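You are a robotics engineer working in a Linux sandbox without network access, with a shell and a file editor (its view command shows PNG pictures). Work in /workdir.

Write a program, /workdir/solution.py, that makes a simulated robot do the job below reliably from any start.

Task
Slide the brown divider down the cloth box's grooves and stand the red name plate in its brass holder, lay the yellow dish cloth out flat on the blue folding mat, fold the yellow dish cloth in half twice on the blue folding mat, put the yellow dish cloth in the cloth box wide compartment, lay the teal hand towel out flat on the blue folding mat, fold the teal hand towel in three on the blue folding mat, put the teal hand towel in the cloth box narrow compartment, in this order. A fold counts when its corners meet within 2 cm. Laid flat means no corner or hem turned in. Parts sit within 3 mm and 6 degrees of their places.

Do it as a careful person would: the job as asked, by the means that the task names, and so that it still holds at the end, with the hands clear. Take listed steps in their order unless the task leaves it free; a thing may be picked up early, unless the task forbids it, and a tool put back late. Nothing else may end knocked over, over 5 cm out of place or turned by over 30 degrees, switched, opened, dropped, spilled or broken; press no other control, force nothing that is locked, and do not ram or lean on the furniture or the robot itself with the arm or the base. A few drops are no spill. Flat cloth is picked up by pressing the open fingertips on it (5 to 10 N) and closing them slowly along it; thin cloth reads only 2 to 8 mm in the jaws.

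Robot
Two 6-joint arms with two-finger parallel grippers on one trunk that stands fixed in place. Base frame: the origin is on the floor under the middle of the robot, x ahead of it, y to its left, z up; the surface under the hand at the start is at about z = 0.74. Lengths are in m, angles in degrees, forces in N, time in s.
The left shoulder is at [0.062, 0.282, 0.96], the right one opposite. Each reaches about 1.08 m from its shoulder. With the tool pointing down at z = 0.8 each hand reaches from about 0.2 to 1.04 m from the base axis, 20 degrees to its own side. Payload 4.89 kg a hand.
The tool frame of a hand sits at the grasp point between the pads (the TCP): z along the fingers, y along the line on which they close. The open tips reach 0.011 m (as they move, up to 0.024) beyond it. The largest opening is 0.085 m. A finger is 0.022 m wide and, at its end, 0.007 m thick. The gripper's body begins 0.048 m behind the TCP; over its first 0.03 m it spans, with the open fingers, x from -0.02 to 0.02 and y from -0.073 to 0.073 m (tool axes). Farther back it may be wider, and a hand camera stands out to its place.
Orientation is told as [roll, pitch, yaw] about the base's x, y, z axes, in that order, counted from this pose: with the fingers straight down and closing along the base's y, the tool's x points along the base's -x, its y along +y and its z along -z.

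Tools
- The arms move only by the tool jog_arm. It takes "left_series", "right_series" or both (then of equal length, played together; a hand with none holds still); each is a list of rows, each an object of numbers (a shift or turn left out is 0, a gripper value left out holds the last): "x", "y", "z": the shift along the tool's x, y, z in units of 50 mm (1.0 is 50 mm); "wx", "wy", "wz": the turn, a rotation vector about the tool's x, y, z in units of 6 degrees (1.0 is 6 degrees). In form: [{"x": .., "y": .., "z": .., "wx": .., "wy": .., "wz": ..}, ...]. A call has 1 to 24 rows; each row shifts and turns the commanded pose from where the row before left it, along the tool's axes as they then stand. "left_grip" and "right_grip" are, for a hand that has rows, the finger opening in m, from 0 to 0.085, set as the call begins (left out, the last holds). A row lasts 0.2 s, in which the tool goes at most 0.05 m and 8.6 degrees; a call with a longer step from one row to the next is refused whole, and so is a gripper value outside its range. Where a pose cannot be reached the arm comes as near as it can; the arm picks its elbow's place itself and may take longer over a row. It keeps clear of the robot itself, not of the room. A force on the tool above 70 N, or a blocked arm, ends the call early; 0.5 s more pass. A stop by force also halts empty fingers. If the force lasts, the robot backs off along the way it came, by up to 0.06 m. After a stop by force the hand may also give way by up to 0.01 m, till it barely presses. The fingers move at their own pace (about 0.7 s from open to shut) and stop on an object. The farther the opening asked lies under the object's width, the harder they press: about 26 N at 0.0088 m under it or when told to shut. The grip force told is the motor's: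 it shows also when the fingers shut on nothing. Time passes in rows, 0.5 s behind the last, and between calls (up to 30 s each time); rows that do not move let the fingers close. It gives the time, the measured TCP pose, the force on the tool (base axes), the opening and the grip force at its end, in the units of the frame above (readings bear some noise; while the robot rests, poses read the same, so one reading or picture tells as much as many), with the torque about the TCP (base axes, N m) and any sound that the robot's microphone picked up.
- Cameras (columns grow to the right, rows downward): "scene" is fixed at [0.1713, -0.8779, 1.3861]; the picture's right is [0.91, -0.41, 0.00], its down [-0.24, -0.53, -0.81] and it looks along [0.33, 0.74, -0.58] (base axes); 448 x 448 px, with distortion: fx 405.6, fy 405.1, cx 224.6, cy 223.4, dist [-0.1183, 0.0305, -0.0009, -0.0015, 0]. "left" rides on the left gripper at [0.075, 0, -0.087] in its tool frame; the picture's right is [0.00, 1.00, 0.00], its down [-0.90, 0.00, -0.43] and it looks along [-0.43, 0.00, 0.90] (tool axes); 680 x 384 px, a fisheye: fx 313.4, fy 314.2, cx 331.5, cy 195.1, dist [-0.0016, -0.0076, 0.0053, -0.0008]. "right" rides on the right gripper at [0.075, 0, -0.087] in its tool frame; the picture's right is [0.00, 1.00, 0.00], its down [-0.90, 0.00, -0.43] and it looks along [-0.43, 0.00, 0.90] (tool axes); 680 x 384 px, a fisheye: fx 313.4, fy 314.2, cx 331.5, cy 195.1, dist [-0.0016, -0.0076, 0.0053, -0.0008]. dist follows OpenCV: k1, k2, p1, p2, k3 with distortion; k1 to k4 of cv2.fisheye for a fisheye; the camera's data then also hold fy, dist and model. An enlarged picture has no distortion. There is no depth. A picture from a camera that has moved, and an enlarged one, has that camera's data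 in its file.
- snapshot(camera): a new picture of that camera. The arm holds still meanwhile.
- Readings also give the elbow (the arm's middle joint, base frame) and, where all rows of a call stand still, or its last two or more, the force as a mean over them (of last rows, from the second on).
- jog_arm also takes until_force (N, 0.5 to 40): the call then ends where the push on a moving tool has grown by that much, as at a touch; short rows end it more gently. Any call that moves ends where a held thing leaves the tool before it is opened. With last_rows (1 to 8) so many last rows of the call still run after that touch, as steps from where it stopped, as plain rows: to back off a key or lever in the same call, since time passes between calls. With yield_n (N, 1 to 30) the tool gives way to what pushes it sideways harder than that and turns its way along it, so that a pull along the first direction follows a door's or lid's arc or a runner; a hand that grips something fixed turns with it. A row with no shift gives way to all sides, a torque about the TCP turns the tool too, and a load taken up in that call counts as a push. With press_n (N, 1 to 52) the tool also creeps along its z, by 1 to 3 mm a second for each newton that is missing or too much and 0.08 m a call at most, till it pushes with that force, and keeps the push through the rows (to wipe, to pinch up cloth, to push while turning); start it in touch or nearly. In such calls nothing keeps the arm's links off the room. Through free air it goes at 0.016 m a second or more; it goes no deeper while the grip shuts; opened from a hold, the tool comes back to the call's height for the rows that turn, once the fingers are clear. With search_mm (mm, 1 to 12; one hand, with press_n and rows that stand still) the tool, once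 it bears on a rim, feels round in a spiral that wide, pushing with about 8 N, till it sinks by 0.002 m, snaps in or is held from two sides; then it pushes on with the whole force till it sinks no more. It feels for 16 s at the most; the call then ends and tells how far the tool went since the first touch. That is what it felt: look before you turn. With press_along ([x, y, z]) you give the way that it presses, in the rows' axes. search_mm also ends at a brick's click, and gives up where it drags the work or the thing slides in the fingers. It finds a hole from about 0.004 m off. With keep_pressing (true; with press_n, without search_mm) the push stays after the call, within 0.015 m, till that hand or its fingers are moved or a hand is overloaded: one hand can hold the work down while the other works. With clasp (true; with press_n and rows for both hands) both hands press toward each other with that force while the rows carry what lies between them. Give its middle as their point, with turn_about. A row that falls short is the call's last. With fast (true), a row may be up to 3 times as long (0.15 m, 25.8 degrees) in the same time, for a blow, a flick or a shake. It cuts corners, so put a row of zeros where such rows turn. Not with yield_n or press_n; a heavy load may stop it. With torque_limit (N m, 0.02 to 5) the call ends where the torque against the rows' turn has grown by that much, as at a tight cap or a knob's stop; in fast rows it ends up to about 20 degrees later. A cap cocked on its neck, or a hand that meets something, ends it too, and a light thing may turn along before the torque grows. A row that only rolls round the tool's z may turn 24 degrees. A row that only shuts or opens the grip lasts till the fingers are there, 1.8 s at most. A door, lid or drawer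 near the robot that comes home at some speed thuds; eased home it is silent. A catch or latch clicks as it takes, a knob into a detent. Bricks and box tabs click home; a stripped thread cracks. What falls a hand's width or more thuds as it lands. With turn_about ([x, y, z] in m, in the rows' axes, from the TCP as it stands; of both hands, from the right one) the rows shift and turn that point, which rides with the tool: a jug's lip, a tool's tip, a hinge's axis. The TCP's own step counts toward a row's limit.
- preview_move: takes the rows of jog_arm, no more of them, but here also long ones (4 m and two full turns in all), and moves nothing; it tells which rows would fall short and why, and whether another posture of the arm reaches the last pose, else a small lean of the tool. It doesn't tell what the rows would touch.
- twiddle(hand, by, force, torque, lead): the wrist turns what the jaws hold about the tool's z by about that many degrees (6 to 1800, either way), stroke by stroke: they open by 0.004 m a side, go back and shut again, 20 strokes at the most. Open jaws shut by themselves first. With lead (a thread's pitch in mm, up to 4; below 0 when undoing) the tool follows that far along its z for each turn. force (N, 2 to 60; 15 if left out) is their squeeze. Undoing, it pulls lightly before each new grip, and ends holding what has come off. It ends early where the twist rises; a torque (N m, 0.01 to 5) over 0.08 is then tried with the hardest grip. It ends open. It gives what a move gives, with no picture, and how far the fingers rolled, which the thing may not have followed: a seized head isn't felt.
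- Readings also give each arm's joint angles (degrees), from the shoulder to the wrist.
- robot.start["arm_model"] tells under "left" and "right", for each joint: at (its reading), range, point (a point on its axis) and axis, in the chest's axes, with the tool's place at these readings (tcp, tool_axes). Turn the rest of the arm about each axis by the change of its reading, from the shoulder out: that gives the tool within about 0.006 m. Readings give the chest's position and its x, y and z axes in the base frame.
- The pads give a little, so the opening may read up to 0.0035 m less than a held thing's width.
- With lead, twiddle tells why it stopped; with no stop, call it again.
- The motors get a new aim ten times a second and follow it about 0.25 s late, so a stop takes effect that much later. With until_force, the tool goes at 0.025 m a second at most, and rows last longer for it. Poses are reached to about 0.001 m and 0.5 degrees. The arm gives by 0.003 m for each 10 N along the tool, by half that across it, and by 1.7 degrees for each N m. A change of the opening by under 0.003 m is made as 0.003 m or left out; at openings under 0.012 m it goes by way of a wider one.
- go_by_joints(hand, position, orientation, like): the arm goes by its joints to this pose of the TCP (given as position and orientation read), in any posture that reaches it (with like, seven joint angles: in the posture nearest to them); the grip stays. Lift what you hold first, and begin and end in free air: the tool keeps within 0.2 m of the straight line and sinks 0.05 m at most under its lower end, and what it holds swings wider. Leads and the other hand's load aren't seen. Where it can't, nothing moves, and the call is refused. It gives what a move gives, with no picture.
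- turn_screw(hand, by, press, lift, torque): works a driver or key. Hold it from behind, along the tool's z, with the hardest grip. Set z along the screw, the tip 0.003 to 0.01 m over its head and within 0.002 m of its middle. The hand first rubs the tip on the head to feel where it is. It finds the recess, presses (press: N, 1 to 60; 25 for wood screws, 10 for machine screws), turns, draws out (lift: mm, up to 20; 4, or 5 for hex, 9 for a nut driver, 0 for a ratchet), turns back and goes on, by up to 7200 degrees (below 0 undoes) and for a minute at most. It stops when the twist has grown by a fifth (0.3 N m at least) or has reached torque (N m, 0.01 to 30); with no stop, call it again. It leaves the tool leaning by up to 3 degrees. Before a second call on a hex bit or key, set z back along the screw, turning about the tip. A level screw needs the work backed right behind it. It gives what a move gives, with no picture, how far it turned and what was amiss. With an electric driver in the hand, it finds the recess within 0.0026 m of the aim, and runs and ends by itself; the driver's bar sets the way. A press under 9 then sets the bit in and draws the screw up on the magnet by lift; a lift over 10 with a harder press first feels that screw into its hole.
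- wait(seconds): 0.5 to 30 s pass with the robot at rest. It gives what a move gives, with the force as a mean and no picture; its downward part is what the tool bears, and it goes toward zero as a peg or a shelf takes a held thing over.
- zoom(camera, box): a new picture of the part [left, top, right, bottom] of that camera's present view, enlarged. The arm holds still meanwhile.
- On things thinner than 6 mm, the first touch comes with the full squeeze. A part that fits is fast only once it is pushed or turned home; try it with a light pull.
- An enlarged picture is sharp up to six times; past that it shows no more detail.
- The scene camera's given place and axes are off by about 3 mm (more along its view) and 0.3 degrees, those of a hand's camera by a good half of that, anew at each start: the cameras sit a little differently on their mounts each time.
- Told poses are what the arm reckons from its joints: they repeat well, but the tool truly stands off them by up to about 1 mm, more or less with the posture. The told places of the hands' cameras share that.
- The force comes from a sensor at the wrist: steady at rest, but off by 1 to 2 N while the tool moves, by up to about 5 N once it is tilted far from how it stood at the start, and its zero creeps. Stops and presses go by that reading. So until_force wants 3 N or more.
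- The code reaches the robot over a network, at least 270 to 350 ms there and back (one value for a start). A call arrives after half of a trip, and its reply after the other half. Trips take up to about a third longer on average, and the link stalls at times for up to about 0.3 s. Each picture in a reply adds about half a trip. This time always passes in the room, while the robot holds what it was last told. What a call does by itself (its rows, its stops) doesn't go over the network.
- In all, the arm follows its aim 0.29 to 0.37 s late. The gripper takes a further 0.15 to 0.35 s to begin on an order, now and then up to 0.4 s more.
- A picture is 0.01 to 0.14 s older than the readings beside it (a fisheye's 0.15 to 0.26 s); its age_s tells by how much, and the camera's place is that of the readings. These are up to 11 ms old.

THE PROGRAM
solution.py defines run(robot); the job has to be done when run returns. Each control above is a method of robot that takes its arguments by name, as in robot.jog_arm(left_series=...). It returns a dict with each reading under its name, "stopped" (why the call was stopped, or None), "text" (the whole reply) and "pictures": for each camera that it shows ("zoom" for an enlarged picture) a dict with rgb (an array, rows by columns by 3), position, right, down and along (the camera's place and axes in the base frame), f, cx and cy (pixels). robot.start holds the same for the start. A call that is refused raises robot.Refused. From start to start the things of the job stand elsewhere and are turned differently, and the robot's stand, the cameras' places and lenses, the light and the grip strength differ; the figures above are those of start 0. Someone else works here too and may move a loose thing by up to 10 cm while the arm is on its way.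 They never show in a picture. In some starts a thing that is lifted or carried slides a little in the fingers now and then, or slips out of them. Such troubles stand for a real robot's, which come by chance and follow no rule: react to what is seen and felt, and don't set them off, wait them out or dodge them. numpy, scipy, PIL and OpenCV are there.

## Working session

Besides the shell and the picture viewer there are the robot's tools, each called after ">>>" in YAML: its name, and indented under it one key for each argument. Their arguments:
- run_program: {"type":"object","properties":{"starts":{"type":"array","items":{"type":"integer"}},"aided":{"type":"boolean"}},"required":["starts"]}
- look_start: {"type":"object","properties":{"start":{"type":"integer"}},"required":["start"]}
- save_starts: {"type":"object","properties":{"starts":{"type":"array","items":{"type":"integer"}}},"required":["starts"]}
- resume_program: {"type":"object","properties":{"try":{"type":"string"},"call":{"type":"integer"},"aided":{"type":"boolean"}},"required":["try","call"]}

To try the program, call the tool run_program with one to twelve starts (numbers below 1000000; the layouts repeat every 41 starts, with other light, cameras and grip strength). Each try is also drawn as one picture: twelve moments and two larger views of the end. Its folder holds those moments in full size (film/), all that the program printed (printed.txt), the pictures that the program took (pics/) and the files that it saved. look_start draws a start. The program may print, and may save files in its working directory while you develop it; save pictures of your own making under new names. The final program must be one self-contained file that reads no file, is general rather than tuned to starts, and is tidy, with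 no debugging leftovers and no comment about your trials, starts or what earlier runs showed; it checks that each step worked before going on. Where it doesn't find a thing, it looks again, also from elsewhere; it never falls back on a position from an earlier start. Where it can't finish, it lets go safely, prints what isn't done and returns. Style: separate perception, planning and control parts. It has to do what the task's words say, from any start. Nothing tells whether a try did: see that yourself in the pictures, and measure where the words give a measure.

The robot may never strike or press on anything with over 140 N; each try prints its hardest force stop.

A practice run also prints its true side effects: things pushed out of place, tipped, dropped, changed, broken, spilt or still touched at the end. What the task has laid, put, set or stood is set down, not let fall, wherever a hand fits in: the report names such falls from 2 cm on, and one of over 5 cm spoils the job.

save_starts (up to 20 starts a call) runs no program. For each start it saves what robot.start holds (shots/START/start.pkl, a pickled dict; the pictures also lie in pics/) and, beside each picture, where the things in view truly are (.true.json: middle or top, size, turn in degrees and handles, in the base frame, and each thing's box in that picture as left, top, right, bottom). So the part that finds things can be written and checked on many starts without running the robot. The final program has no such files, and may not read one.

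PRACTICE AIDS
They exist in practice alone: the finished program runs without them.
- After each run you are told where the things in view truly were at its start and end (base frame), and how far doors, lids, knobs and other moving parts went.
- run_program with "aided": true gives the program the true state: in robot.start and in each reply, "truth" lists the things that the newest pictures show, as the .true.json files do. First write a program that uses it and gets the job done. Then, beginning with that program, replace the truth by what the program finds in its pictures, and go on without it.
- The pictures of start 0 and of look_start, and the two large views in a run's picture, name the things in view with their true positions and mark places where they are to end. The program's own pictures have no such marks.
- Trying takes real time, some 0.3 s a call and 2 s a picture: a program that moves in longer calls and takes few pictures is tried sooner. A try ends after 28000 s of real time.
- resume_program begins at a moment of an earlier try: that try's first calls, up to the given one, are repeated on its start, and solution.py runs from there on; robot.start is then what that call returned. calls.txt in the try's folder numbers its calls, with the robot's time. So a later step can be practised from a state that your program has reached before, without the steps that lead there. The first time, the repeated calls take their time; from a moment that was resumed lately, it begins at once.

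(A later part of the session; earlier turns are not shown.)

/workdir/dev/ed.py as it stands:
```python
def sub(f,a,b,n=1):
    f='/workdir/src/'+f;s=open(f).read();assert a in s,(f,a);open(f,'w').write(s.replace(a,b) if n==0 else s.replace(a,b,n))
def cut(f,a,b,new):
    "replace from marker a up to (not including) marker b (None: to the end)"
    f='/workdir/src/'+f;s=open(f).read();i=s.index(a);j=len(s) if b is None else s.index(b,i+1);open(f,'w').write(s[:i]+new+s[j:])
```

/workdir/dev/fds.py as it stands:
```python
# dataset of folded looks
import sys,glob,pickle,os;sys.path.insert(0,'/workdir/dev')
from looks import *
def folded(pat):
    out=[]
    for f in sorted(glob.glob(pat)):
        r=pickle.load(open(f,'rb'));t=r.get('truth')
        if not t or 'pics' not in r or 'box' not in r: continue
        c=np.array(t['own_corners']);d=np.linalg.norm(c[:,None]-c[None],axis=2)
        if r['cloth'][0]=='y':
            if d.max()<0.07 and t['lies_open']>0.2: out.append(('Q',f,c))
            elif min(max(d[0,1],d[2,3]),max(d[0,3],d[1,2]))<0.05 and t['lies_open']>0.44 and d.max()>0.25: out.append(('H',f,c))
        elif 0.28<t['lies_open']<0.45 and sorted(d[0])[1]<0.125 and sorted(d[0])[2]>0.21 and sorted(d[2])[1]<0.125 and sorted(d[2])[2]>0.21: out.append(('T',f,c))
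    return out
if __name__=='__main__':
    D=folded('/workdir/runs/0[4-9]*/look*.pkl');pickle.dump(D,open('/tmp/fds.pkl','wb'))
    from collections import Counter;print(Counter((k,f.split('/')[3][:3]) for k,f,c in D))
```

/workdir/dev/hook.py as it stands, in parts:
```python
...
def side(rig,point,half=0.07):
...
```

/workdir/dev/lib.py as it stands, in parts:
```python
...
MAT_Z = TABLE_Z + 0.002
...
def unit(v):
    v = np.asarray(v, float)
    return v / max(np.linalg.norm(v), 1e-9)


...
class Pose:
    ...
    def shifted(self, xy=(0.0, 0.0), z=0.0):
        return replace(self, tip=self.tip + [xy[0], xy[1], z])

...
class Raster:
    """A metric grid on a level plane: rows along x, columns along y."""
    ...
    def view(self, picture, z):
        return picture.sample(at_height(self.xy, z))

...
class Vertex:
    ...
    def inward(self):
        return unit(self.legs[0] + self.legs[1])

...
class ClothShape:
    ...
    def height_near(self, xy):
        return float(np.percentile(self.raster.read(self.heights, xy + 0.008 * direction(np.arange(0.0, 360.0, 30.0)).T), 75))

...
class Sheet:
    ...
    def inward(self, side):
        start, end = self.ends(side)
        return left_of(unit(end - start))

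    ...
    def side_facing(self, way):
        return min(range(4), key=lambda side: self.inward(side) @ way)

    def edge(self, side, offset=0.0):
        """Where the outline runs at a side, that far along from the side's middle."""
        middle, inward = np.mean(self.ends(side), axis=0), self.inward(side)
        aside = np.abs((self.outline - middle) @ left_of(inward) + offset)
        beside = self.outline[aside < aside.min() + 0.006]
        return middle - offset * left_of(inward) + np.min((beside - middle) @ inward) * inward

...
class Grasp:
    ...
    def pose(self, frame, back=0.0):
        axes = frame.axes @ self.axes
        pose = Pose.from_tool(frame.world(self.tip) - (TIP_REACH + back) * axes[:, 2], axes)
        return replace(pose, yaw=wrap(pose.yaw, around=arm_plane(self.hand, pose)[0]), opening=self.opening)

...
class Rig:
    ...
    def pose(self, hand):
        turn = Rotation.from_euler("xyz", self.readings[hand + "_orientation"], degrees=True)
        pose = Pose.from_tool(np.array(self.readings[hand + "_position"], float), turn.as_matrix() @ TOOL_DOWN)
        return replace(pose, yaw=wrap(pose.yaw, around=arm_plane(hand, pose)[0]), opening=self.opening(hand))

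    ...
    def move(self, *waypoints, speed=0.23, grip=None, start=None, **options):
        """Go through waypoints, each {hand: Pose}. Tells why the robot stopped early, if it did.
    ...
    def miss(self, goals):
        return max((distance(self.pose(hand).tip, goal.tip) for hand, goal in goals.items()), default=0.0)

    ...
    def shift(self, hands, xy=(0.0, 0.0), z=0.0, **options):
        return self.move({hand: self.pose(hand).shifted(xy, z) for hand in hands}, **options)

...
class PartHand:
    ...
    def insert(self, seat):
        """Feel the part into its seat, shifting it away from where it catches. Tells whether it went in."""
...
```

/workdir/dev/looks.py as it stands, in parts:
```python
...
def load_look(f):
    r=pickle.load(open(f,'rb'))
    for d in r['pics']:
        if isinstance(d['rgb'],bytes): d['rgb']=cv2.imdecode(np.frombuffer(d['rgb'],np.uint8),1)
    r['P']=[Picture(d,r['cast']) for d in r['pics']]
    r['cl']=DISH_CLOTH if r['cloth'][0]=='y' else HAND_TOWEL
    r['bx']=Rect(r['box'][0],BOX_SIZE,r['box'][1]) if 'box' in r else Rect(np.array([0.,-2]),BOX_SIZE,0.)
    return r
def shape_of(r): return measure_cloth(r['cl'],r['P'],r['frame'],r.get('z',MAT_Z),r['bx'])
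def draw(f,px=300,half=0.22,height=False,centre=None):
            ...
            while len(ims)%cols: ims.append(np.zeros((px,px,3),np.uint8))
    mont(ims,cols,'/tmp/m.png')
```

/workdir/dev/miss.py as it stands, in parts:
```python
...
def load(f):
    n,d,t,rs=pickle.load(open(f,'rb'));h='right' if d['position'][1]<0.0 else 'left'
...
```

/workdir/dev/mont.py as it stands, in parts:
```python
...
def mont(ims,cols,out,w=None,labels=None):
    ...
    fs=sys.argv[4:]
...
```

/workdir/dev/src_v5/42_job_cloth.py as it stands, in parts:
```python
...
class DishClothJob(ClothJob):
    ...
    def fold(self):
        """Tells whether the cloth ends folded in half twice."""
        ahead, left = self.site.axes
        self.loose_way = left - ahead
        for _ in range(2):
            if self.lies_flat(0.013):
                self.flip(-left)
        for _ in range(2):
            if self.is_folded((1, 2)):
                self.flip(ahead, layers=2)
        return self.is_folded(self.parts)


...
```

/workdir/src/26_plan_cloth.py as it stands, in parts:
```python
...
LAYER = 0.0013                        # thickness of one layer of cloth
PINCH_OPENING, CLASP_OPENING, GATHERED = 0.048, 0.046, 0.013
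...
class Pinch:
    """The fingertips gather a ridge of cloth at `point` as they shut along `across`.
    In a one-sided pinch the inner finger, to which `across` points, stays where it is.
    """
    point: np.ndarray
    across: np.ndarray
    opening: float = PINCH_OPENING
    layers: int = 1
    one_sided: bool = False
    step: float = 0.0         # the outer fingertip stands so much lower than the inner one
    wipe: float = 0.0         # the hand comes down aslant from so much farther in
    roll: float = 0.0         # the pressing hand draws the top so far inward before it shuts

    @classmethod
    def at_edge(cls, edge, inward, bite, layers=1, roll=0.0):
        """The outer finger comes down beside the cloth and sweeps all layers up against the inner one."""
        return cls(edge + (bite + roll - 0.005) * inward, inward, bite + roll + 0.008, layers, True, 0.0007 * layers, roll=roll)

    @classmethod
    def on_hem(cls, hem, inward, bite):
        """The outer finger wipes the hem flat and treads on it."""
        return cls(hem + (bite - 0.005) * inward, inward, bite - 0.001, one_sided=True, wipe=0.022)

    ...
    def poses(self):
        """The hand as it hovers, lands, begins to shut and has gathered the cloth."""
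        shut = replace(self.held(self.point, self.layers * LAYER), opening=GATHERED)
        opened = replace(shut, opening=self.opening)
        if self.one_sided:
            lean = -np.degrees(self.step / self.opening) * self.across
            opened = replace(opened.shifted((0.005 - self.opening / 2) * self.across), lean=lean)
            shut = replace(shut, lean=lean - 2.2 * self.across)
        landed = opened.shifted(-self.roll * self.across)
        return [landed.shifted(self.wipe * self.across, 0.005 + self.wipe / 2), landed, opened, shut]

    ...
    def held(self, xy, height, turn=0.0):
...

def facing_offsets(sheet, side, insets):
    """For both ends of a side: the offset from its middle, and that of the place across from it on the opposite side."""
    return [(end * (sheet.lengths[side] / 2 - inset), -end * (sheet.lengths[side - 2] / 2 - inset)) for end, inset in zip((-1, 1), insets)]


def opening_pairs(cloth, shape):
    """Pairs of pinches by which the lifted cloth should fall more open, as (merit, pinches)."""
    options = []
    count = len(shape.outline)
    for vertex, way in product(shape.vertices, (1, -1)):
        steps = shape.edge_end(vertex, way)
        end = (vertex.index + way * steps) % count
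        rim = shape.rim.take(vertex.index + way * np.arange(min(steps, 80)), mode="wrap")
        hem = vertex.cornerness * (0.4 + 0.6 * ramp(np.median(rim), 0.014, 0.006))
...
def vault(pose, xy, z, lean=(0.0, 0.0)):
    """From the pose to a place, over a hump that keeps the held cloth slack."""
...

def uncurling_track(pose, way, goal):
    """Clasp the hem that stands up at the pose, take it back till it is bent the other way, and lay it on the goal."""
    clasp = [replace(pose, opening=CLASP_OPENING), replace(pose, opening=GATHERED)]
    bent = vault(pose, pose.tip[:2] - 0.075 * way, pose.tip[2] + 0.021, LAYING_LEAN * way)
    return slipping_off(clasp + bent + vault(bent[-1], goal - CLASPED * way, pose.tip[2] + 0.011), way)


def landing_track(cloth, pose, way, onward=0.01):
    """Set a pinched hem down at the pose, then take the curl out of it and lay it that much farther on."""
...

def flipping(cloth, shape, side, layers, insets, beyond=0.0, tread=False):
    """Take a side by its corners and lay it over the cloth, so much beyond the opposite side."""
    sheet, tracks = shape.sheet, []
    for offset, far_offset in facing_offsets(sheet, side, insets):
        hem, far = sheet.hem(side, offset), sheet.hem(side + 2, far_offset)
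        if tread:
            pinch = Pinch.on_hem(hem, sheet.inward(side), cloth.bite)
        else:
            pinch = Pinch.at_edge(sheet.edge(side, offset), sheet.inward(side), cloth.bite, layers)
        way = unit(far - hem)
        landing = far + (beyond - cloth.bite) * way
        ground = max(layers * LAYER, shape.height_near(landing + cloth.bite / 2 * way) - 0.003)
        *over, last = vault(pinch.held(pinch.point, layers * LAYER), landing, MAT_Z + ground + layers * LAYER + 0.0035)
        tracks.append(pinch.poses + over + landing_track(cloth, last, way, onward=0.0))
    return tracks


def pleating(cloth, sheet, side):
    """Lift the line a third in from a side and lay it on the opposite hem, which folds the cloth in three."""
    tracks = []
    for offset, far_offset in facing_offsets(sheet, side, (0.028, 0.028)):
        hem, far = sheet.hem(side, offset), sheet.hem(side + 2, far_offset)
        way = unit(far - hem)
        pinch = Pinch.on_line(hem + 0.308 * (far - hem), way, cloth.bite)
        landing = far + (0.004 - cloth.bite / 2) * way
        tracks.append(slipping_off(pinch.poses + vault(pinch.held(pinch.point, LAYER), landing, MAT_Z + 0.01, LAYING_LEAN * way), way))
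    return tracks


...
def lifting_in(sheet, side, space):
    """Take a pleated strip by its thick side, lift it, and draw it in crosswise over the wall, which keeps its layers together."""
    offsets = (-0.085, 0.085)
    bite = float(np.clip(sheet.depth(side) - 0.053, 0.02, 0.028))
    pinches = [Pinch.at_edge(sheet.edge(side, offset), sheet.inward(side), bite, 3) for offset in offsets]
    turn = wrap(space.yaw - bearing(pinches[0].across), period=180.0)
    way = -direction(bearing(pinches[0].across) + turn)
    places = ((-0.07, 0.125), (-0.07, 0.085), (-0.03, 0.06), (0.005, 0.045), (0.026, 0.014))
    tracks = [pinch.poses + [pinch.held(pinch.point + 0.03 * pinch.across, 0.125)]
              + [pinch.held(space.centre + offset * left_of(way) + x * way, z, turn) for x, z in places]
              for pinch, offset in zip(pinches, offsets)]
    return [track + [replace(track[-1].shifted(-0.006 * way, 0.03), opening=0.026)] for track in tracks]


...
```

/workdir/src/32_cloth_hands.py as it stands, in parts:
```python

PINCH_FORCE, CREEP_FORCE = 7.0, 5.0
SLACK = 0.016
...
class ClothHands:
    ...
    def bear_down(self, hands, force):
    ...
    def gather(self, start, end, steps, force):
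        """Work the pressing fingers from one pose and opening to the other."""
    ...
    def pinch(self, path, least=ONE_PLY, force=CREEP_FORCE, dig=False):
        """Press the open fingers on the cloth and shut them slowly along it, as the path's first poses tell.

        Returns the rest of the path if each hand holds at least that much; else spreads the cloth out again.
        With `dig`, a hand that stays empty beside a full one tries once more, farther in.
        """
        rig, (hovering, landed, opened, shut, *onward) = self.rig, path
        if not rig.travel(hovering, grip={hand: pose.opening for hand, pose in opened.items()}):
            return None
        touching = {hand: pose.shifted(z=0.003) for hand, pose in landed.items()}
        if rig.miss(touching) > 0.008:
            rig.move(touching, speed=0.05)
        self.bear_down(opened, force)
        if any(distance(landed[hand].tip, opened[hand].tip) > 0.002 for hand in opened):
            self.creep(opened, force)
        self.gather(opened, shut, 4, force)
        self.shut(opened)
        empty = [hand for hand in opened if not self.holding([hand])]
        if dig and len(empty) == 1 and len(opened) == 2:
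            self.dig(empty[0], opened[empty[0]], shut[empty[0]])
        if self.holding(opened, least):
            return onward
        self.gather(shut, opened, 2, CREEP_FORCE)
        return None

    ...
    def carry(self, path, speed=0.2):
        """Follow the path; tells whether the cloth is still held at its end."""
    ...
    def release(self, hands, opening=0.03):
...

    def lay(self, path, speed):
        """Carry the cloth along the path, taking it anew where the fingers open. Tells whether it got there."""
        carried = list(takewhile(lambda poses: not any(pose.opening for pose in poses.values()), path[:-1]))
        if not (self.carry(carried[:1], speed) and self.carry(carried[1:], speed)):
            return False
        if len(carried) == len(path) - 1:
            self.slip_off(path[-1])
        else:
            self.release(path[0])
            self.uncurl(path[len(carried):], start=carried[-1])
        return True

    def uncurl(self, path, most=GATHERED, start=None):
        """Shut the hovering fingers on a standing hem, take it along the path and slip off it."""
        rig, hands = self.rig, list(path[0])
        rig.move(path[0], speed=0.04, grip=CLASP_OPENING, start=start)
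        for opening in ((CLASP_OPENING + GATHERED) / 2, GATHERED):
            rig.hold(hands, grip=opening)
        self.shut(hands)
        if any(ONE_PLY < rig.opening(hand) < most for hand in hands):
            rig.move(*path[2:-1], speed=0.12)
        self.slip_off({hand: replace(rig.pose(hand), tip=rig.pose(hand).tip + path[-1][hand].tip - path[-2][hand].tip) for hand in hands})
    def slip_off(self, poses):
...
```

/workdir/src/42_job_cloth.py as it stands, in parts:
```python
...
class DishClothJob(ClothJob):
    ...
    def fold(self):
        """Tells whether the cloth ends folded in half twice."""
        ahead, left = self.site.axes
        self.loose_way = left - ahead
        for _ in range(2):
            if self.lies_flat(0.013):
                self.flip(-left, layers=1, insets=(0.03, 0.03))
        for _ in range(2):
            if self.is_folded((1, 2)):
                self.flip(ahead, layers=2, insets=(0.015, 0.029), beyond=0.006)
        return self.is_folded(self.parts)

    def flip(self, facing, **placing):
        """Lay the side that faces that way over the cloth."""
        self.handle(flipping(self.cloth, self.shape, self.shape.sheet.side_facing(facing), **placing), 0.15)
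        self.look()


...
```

```bash
cd /workdir; cp -r src dev/src_v6; cat > /tmp/e1.py <<'EOF'
import sys;sys.path.insert(0,'/workdir/dev')
from ed import *
f='26_plan_cloth.py'
sub(f,"    wipe: float = 0.0         # the hand comes down aslant from so much farther in\n","")
cut(f,"    @classmethod\n    def on_hem","    @classmethod\n    def on_line","")
sub(f,"[landed.shifted(self.wipe * self.across, 0.005 + self.wipe / 2), landed","[landed.shifted(z=0.005), landed")
cut(f,"def facing_offsets","def opening_pairs",'''def facing_offsets(sheet, side, inset):
    """For both ends of a side: the offset from its middle, and that of the place across from it on the opposite side."""
    return [(end * (sheet.lengths[side] / 2 - inset), -end * (sheet.lengths[side - 2] / 2 - inset)) for end in (-1, 1)]


''')
cut(f,"def flipping","def pleating",'''def flipping(cloth, shape, side, layers):
    """Lay a side over the cloth onto the opposite one: a single layer by its corners, a doubled one by its middle."""
    sheet, tracks = shape.sheet, []
    for offset, far_offset in facing_offsets(sheet, side, 0.03) if layers == 1 else [(0.0, 0.0)]:
        hem, far = sheet.hem(side, offset), sheet.hem(side + 2, far_offset)
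        pinch = Pinch.at_edge(sheet.edge(side, offset), sheet.inward(side), cloth.bite, layers)
        way = unit(far - hem)
        landing = far + (0.003 * (layers - 1) - cloth.bite) * way
        ground = max(layers * LAYER, shape.height_near(landing + cloth.bite / 2 * way) - 0.003)
        *over, last = vault(pinch.held(pinch.point, layers * LAYER), landing, MAT_Z + ground + layers * LAYER + 0.0035)
        tracks.append(pinch.poses + over + landing_track(cloth, last, way, onward=0.0))
    return tracks


''')
sub(f,"facing_offsets(sheet, side, (0.028, 0.028))","facing_offsets(sheet, side, 0.028)")
sub(f,"    return [track + [replace(track[-1].shifted(-0.006 * way, 0.03), opening=0.026)] for track in tracks]","    return [stroking_back(track, way) for track in tracks]")
sub(f,"def uncurling_track",'''def stroking_back(track, way):
    """The track, and after it the poses between which the inner finger strokes the upper layers back as the hand opens."""
    return track + [replace(track[-1].shifted((0.004 - opening / 2) * way), opening=opening) for opening in (GATHERED, 0.026)]


def uncurling_track''')
f='32_cloth_hands.py'
sub(f,'''        touching = {hand: pose.shifted(z=0.003) for hand, pose in landed.items()}
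        if rig.miss(touching) > 0.008:
            rig.move(touching, speed=0.05)
''','')
cut(f,"    def lay(","    def uncurl",'''    def lay(self, path, speed):
        """Carry the cloth along the path, and let go of it as the poses with open fingers tell. Tells whether it got there."""
        carried = list(takewhile(lambda poses: not any(pose.opening for pose in poses.values()), path[:-1]))
        if not (self.carry(carried[:1], speed) and self.carry(carried[1:], speed)):
            return False
        ending = path[len(carried):]
        if len(ending) == 1:
            self.slip_off(*ending)
        elif len(ending) == 2:
            self.stroke_back(*ending)
        else:
            self.release(path[0])
            self.uncurl(ending, start=carried[-1])
        return True

    def stroke_back(self, shut, opened):
        self.bear_down(shut, STROKE_FORCE)
        self.gather(shut, opened, 2, STROKE_FORCE)
        self.rig.shift(opened, z=0.03, speed=0.06)

''')
sub(f,"PINCH_FORCE, CREEP_FORCE = 7.0, 5.0","PINCH_FORCE, CREEP_FORCE, STROKE_FORCE = 7.0, 5.0, 4.0")
f='42_job_cloth.py'
sub(f,"self.flip(-left, layers=1, insets=(0.03, 0.03))","self.flip(-left, layers=1)")
sub(f,"self.flip(ahead, layers=2, insets=(0.015, 0.029), beyond=0.006)","self.flip(ahead, layers=2)")
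sub(f,"def flip(self, facing, **placing):","def flip(self, facing, layers):")
sub(f,"side_facing(facing), **placing), 0.15)","side_facing(facing), layers), 0.15)")
EOF
python3 /tmp/e1.py; dev/build.sh; ls runs | tail -30; cat dev/t38.py; python3 dev/sumlog.py runs/072*
```

```text
built
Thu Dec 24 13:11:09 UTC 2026
064_start7
065_start7
066_start7
067_start7
068_start0
068_start1
068_start11
068_start17
068_start18
068_start2
068_start20
068_start21
068_start22
068_start4
068_start5
068_start7
069_start5
070_start7
072_start0
072_start1
072_start16
072_start17
072_start21
072_start22
072_start41
072_start48
072_start5
072_start58
072_start63
072_start7
@guarded
def run(robot):
    y=robot.start['clock'];_b.print(y)
    T=[t for t in robot.start['truth'] if t['name'].startswith('blue')]
    mx,my,cl=KEY[min(KEY,key=lambda k:abs(k-y))]
    J=lab(robot,mx,my,cl);rig=J.rig;WATCH[0]=cl.name
    J.look()
    ok=J.fold();side(rig,at_height(J.shape.centre,0.75),0.13)
    _b.print(ok,J.stow())
    side(rig,at_height(J.shape.centre,0.75),0.13)
KEY={152.5:(0.52,-0.08,DISH_CLOTH),140.3:(0.67,0.02,HAND_TOWEL),149.9:(0.52,-0.13,HAND_TOWEL),181.5:(0.57,-0.03,HAND_TOWEL)}
== runs/072_start0
   Done: fold mode Y
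   (+2) 2 y c75 1.019 [286 287 288 286] sd 1.0  top 14 FLIP l4.4/r3.0 l1.9/r1.5
   3 y c101 0.509 [287 144 289 142] sd 1.0 H 5/16 top 15 FLIP l5.9/r10.4 l4.1/r2.2
   4 y c129 0.255 [141 142 147 146] sd 3.0 Q 22(xy 22) top 19 STOW r7.8
   5 y c160 0.247 [134 148 149 136] sd 6.0 Q 29(xy 29) top 30 
== runs/072_start1
   Done: fold mode D
   (+2) 2 t c136 1.004 [247 243 245 248] sd 3.0  top 15 F3 l2.4/r1.9
   3 t c155 0.315 [80 237 76 249] sd 2.0  top 22 STOW l4.0/r2.9
   4 t c186 0.368 [92 239 89 251] sd 3.0  top 25 
== runs/072_start16
   Done: fold mode D
   (+1) 1 t c102 1.009 [247 245 246 247] sd 1.0  top 10 F3 l1.9/r2.4
   2 t c121 0.325 [79 247 79 248] sd 1.0  top 17 STOW l3.6/r3.2
   3 t c152 0.373 [90 245 92 250] sd 3.0  top 17 
== runs/072_start17
   Done: fold mode Yt
   Traceback (most recent call last):
   TypeError: ClothHands.uncurl() got multiple values for argument 'most'
== runs/072_start21
   Done: fold mode D
   Traceback (most recent call last):
   TypeError: ClothHands.uncurl() got multiple values for argument 'most'
== runs/072_start22
   Done: fold mode Y1
   (+2) 2 y c81 1.018 [286 285 288 287] sd 2.0  top 8 FLIP l2.8/r2.4 l1.6/r1.6
   3 y c107 0.517 [288 144 290 144] sd 1.0 H 7/5 top 13 FLIP l4.8 l2.4
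   4 y c135 0.249 [141 143 143 141] sd 1.0 Q 17(xy 7) top 20 STOW r5.6
   5 y c166 0.243 [141 142 141 138] sd 1.0 Q 16(xy 6) top 21 
== runs/072_start41
   Done: fold mode Yt1
   Traceback (most recent call last):
   TypeError: ClothHands.uncurl() got multiple values for argument 'most'
== runs/072_start48
   Done: fold mode Y
   Traceback (most recent call last):
   TypeError: ClothHands.uncurl() got multiple values for argument 'most'
== runs/072_start5
   Done: fold mode D
   Traceback (most recent call last):
   TypeError: ClothHands.uncurl() got multiple values for argument 'most'
== runs/072_start58
   Done: fold mode Y1
   (+2) 2 y c78 1.006 [283 286 287 284] sd 2.0  top 8 FLIP l4.4/r3.9 l1.6/r1.6
   3 y c105 0.509 [284 143 290 143] sd 1.0 H 7/7 top 12 FLIP l6.0 l2.3
   4 y c133 0.246 [140 141 143 142] sd 2.0 Q 12(xy 10) top 18 STOW r6.5
   5 y c165 0.244 [139 141 145 138] sd 2.0 Q 13(xy 6) top 21 
== runs/072_start63
   Done: fold mode Yt
   (+2) 2 y c80 1.014 [285 287 286 285] sd 2.0  top 11 FLIP l2.4/r0.0 !PINCH
   3 y c98 0.988 [287 274 286 286] sd 9.0  top 14 UNFOLD r4.0 r0.8
   4 y c123 0.434 [168 497 427 96] sd 186.0  top 51 l2.8/r2.0 l1.6/r1.6
   Traceback (most recent call last):
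   TypeError: ClothHands.uncurl() got multiple values for argument 'most'
== runs/072_start7
   Done: fold mode Y1
   Traceback (most recent call last):
   TypeError: ClothHands.uncurl() got multiple values for argument 'most'
```

```bash
cd /workdir; python3 dev/fds.py; cat > dev/fv.py <<'EOF'
import sys,pickle;sys.path.insert(0,'/workdir/dev')
from looks import *
D=pickle.load(open('/tmp/fds.pkl','rb'))
kind=sys.argv[1];a,b=int(sys.argv[2]),int(sys.argv[3])
ims=[]
for k,f,c in [d for d in D if d[0]==kind][a:b]:
    r=load_look(f);sh=shape_of(r)
    if sh is None: continue
    half=0.095 if k=='Q' else 0.16
    ra=Raster([sh.sheet.centre-half,sh.sheet.centre+half-1e-6],2*half/380)
    im=ra.view(r['P'][0],r['z']+0.006)[:380,:380]
    im=np.ascontiguousarray(np.clip(im*(220/np.percentile(im,99)),0,255).astype(np.uint8)[:,:,::-1])
    for p in c: cv2.circle(im,tuple(int(v) for v in ((p[:2]-ra.origin)/ra.step)[::-1]),2,(0,0,255),-1)
    d=np.linalg.norm(c[:,None,:2]-c[None,:,:2],axis=2).max()
    cv2.putText(im,f[14:].replace('_start',':').replace('/look','')[:-4]+' xy%d z%s'%(1000*d,np.int32((c[:,2]-r['z'])*1000)),(3,12),0,0.42,(0,255,0),1,cv2.LINE_AA)
    ims.append(im)
mont(ims,4,'/tmp/m.png')
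EOF
python3 dev/fv.py Q 32 44
```

```text
Counter({('Q', '063'): 19, ('H', '063'): 17, ('Q', '068'): 12, ('T', '063'): 11, ('H', '068'): 6, ('Q', '072'): 6, ('T', '072'): 4, ('T', '068'): 3, ('H', '072'): 3, ('Q', '061'): 2, ('Q', '062'): 2, ('Q', '070'): 2, ('H', '061'): 1, ('H', '062'): 1, ('H', '065'): 1, ('H', '066'): 1, ('Q', '066'): 1, ('T', '069'): 1, ('H', '070'): 1})
```

View /tmp/m.png

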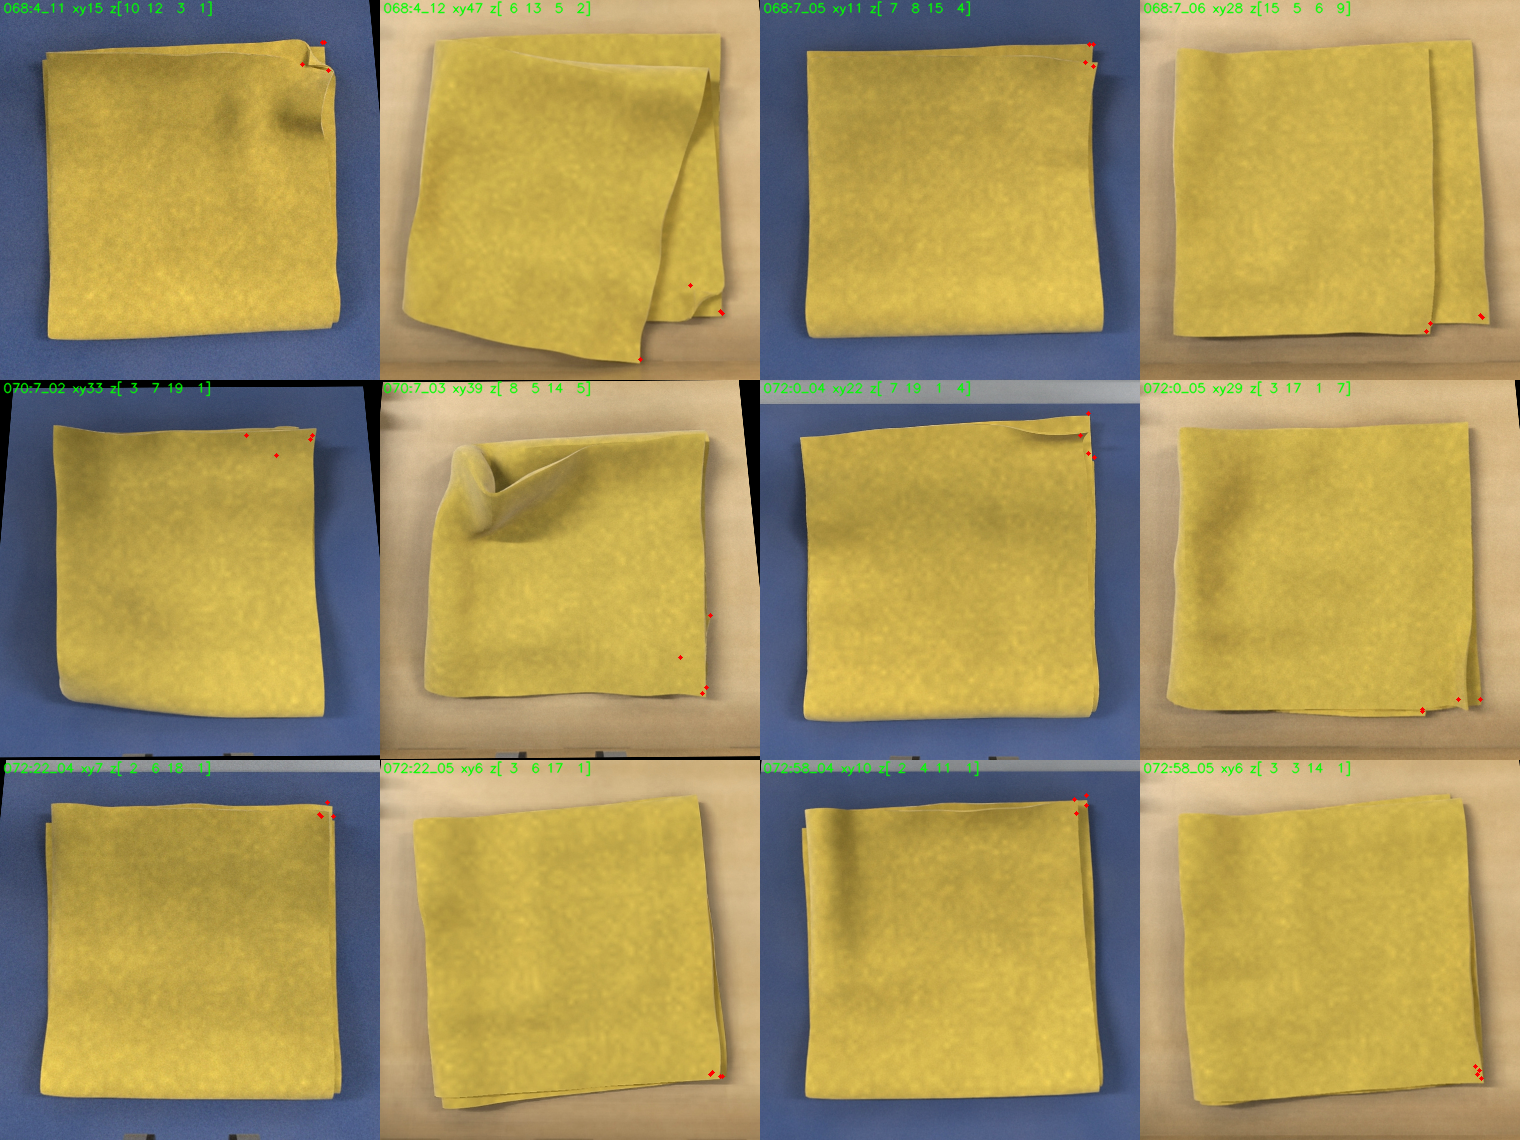

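```bash
cd /workdir; cat > /tmp/h.py <<'EOF'
import sys;sys.path.insert(0,'/workdir/dev')
from looks import *
ims=[]
for s in (22,58,0):
  for n in (1,2,3,4,5):
    ims.append(draw('/workdir/runs/072_start%d/look_%02d.pkl'%(s,n),300,None,height=0.026))
mont(ims,5,'/tmp/m.png')
EOF
python3 /tmp/h.py; grep -h LOOK runs/072_start{22,58,0}/log.txt | cut -c1-20,90-
```

```text
LOOK 0 y call 23 are. 18.] ([[0.46, 0.336, 0.741], [0.485, 0.278, 0.744], [0.562, 0.336, 0.741], [0.442, 0.438, 0.745]], 0.27, 0.8)
LOOK 1 y call 53 are. 15.] ([[0.659, 0.055, 0.743], [0.652, -0.102, 0.76], [0.412, -0.152, 0.782], [0.372, 0.075, 0.748]], 0.75, 0.782)
LOOK 2 y call 81 are.] ([[0.372, -0.184, 0.748], [0.658, -0.183, 0.743], [0.657, 0.103, 0.743], [0.372, 0.101, 0.749]], 1.0, 0.75)
LOOK 3 y call 107 ar([[0.372, 0.108, 0.748], [0.658, 0.106, 0.747], [0.657, 0.103, 0.743], [0.371, 0.101, 0.745]], 0.52, 0.755)
LOOK 4 y call 135 ar([[0.371, 0.107, 0.744], [0.364, 0.104, 0.748], [0.37, 0.1, 0.76], [0.371, 0.101, 0.743]], 0.27, 0.762)
LOOK 5 y call 166 ar([[0.643, -0.324, 0.749], [0.643, -0.323, 0.752], [0.642, -0.329, 0.763], [0.641, -0.328, 0.747]], 0.26, 0.763)
LOOK 0 y call 23 are. 14.] ([[0.587, 0.185, 0.741], [0.597, 0.119, 0.741], [0.644, 0.171, 0.741], [0.604, 0.275, 0.742]], 0.25, 0.796)
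LOOK 1 y call 51 are.  2. 28.] ([[0.807, -0.076, 0.743], [0.787, -0.248, 0.744], [0.57, -0.311, 0.752], [0.523, -0.047, 0.747]], 0.74, 0.772)
LOOK 2 y call 78 are.] ([[0.524, -0.276, 0.747], [0.81, -0.271, 0.743], [0.807, 0.016, 0.743], [0.522, 0.004, 0.75]], 1.0, 0.75)
LOOK 3 y call 105 ar([[0.516, 0.009, 0.749], [0.803, 0.02, 0.748], [0.807, 0.016, 0.743], [0.521, 0.005, 0.745]], 0.52, 0.754)
LOOK 4 y call 133 ar([[0.516, 0.01, 0.744], [0.511, 0.01, 0.746], [0.513, 0.004, 0.753], [0.52, 0.005, 0.743]], 0.27, 0.76)
LOOK 5 y call 165 ar([[0.795, -0.425, 0.749], [0.799, -0.424, 0.749], [0.797, -0.426, 0.76], [0.793, -0.427, 0.747]], 0.26, 0.763)
LOOK 0 y call 23 are. 15.] ([[0.451, 0.293, 0.741], [0.48, 0.198, 0.747], [0.558, 0.242, 0.741], [0.505, 0.369, 0.741]], 0.23, 0.797)
LOOK 1 y call 48 are.  7.  8.] ([[0.439, 0.08, 0.743], [0.496, 0.204, 0.741], [0.611, 0.08, 0.743], [0.49, -0.161, 0.752]], 0.59, 0.777)
LOOK 2 y call 75 are.] ([[0.66, -0.186, 0.743], [0.661, 0.101, 0.743], [0.373, 0.102, 0.744], [0.379, -0.173, 0.743]], 0.99, 0.756)
LOOK 3 y call 101 ar([[0.659, 0.106, 0.745], [0.661, 0.101, 0.743], [0.373, 0.102, 0.743], [0.378, 0.096, 0.757]], 0.53, 0.757)
LOOK 4 y call 129 ar([[0.353, 0.102, 0.749], [0.364, 0.098, 0.761], [0.373, 0.102, 0.743], [0.375, 0.105, 0.746]], 0.27, 0.761)
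LOOK 5 y call 160 ar1.] ([[0.654, -0.324, 0.749], [0.654, -0.335, 0.763], [0.66, -0.353, 0.747], [0.659, -0.353, 0.753]], 0.27, 0.772)
```

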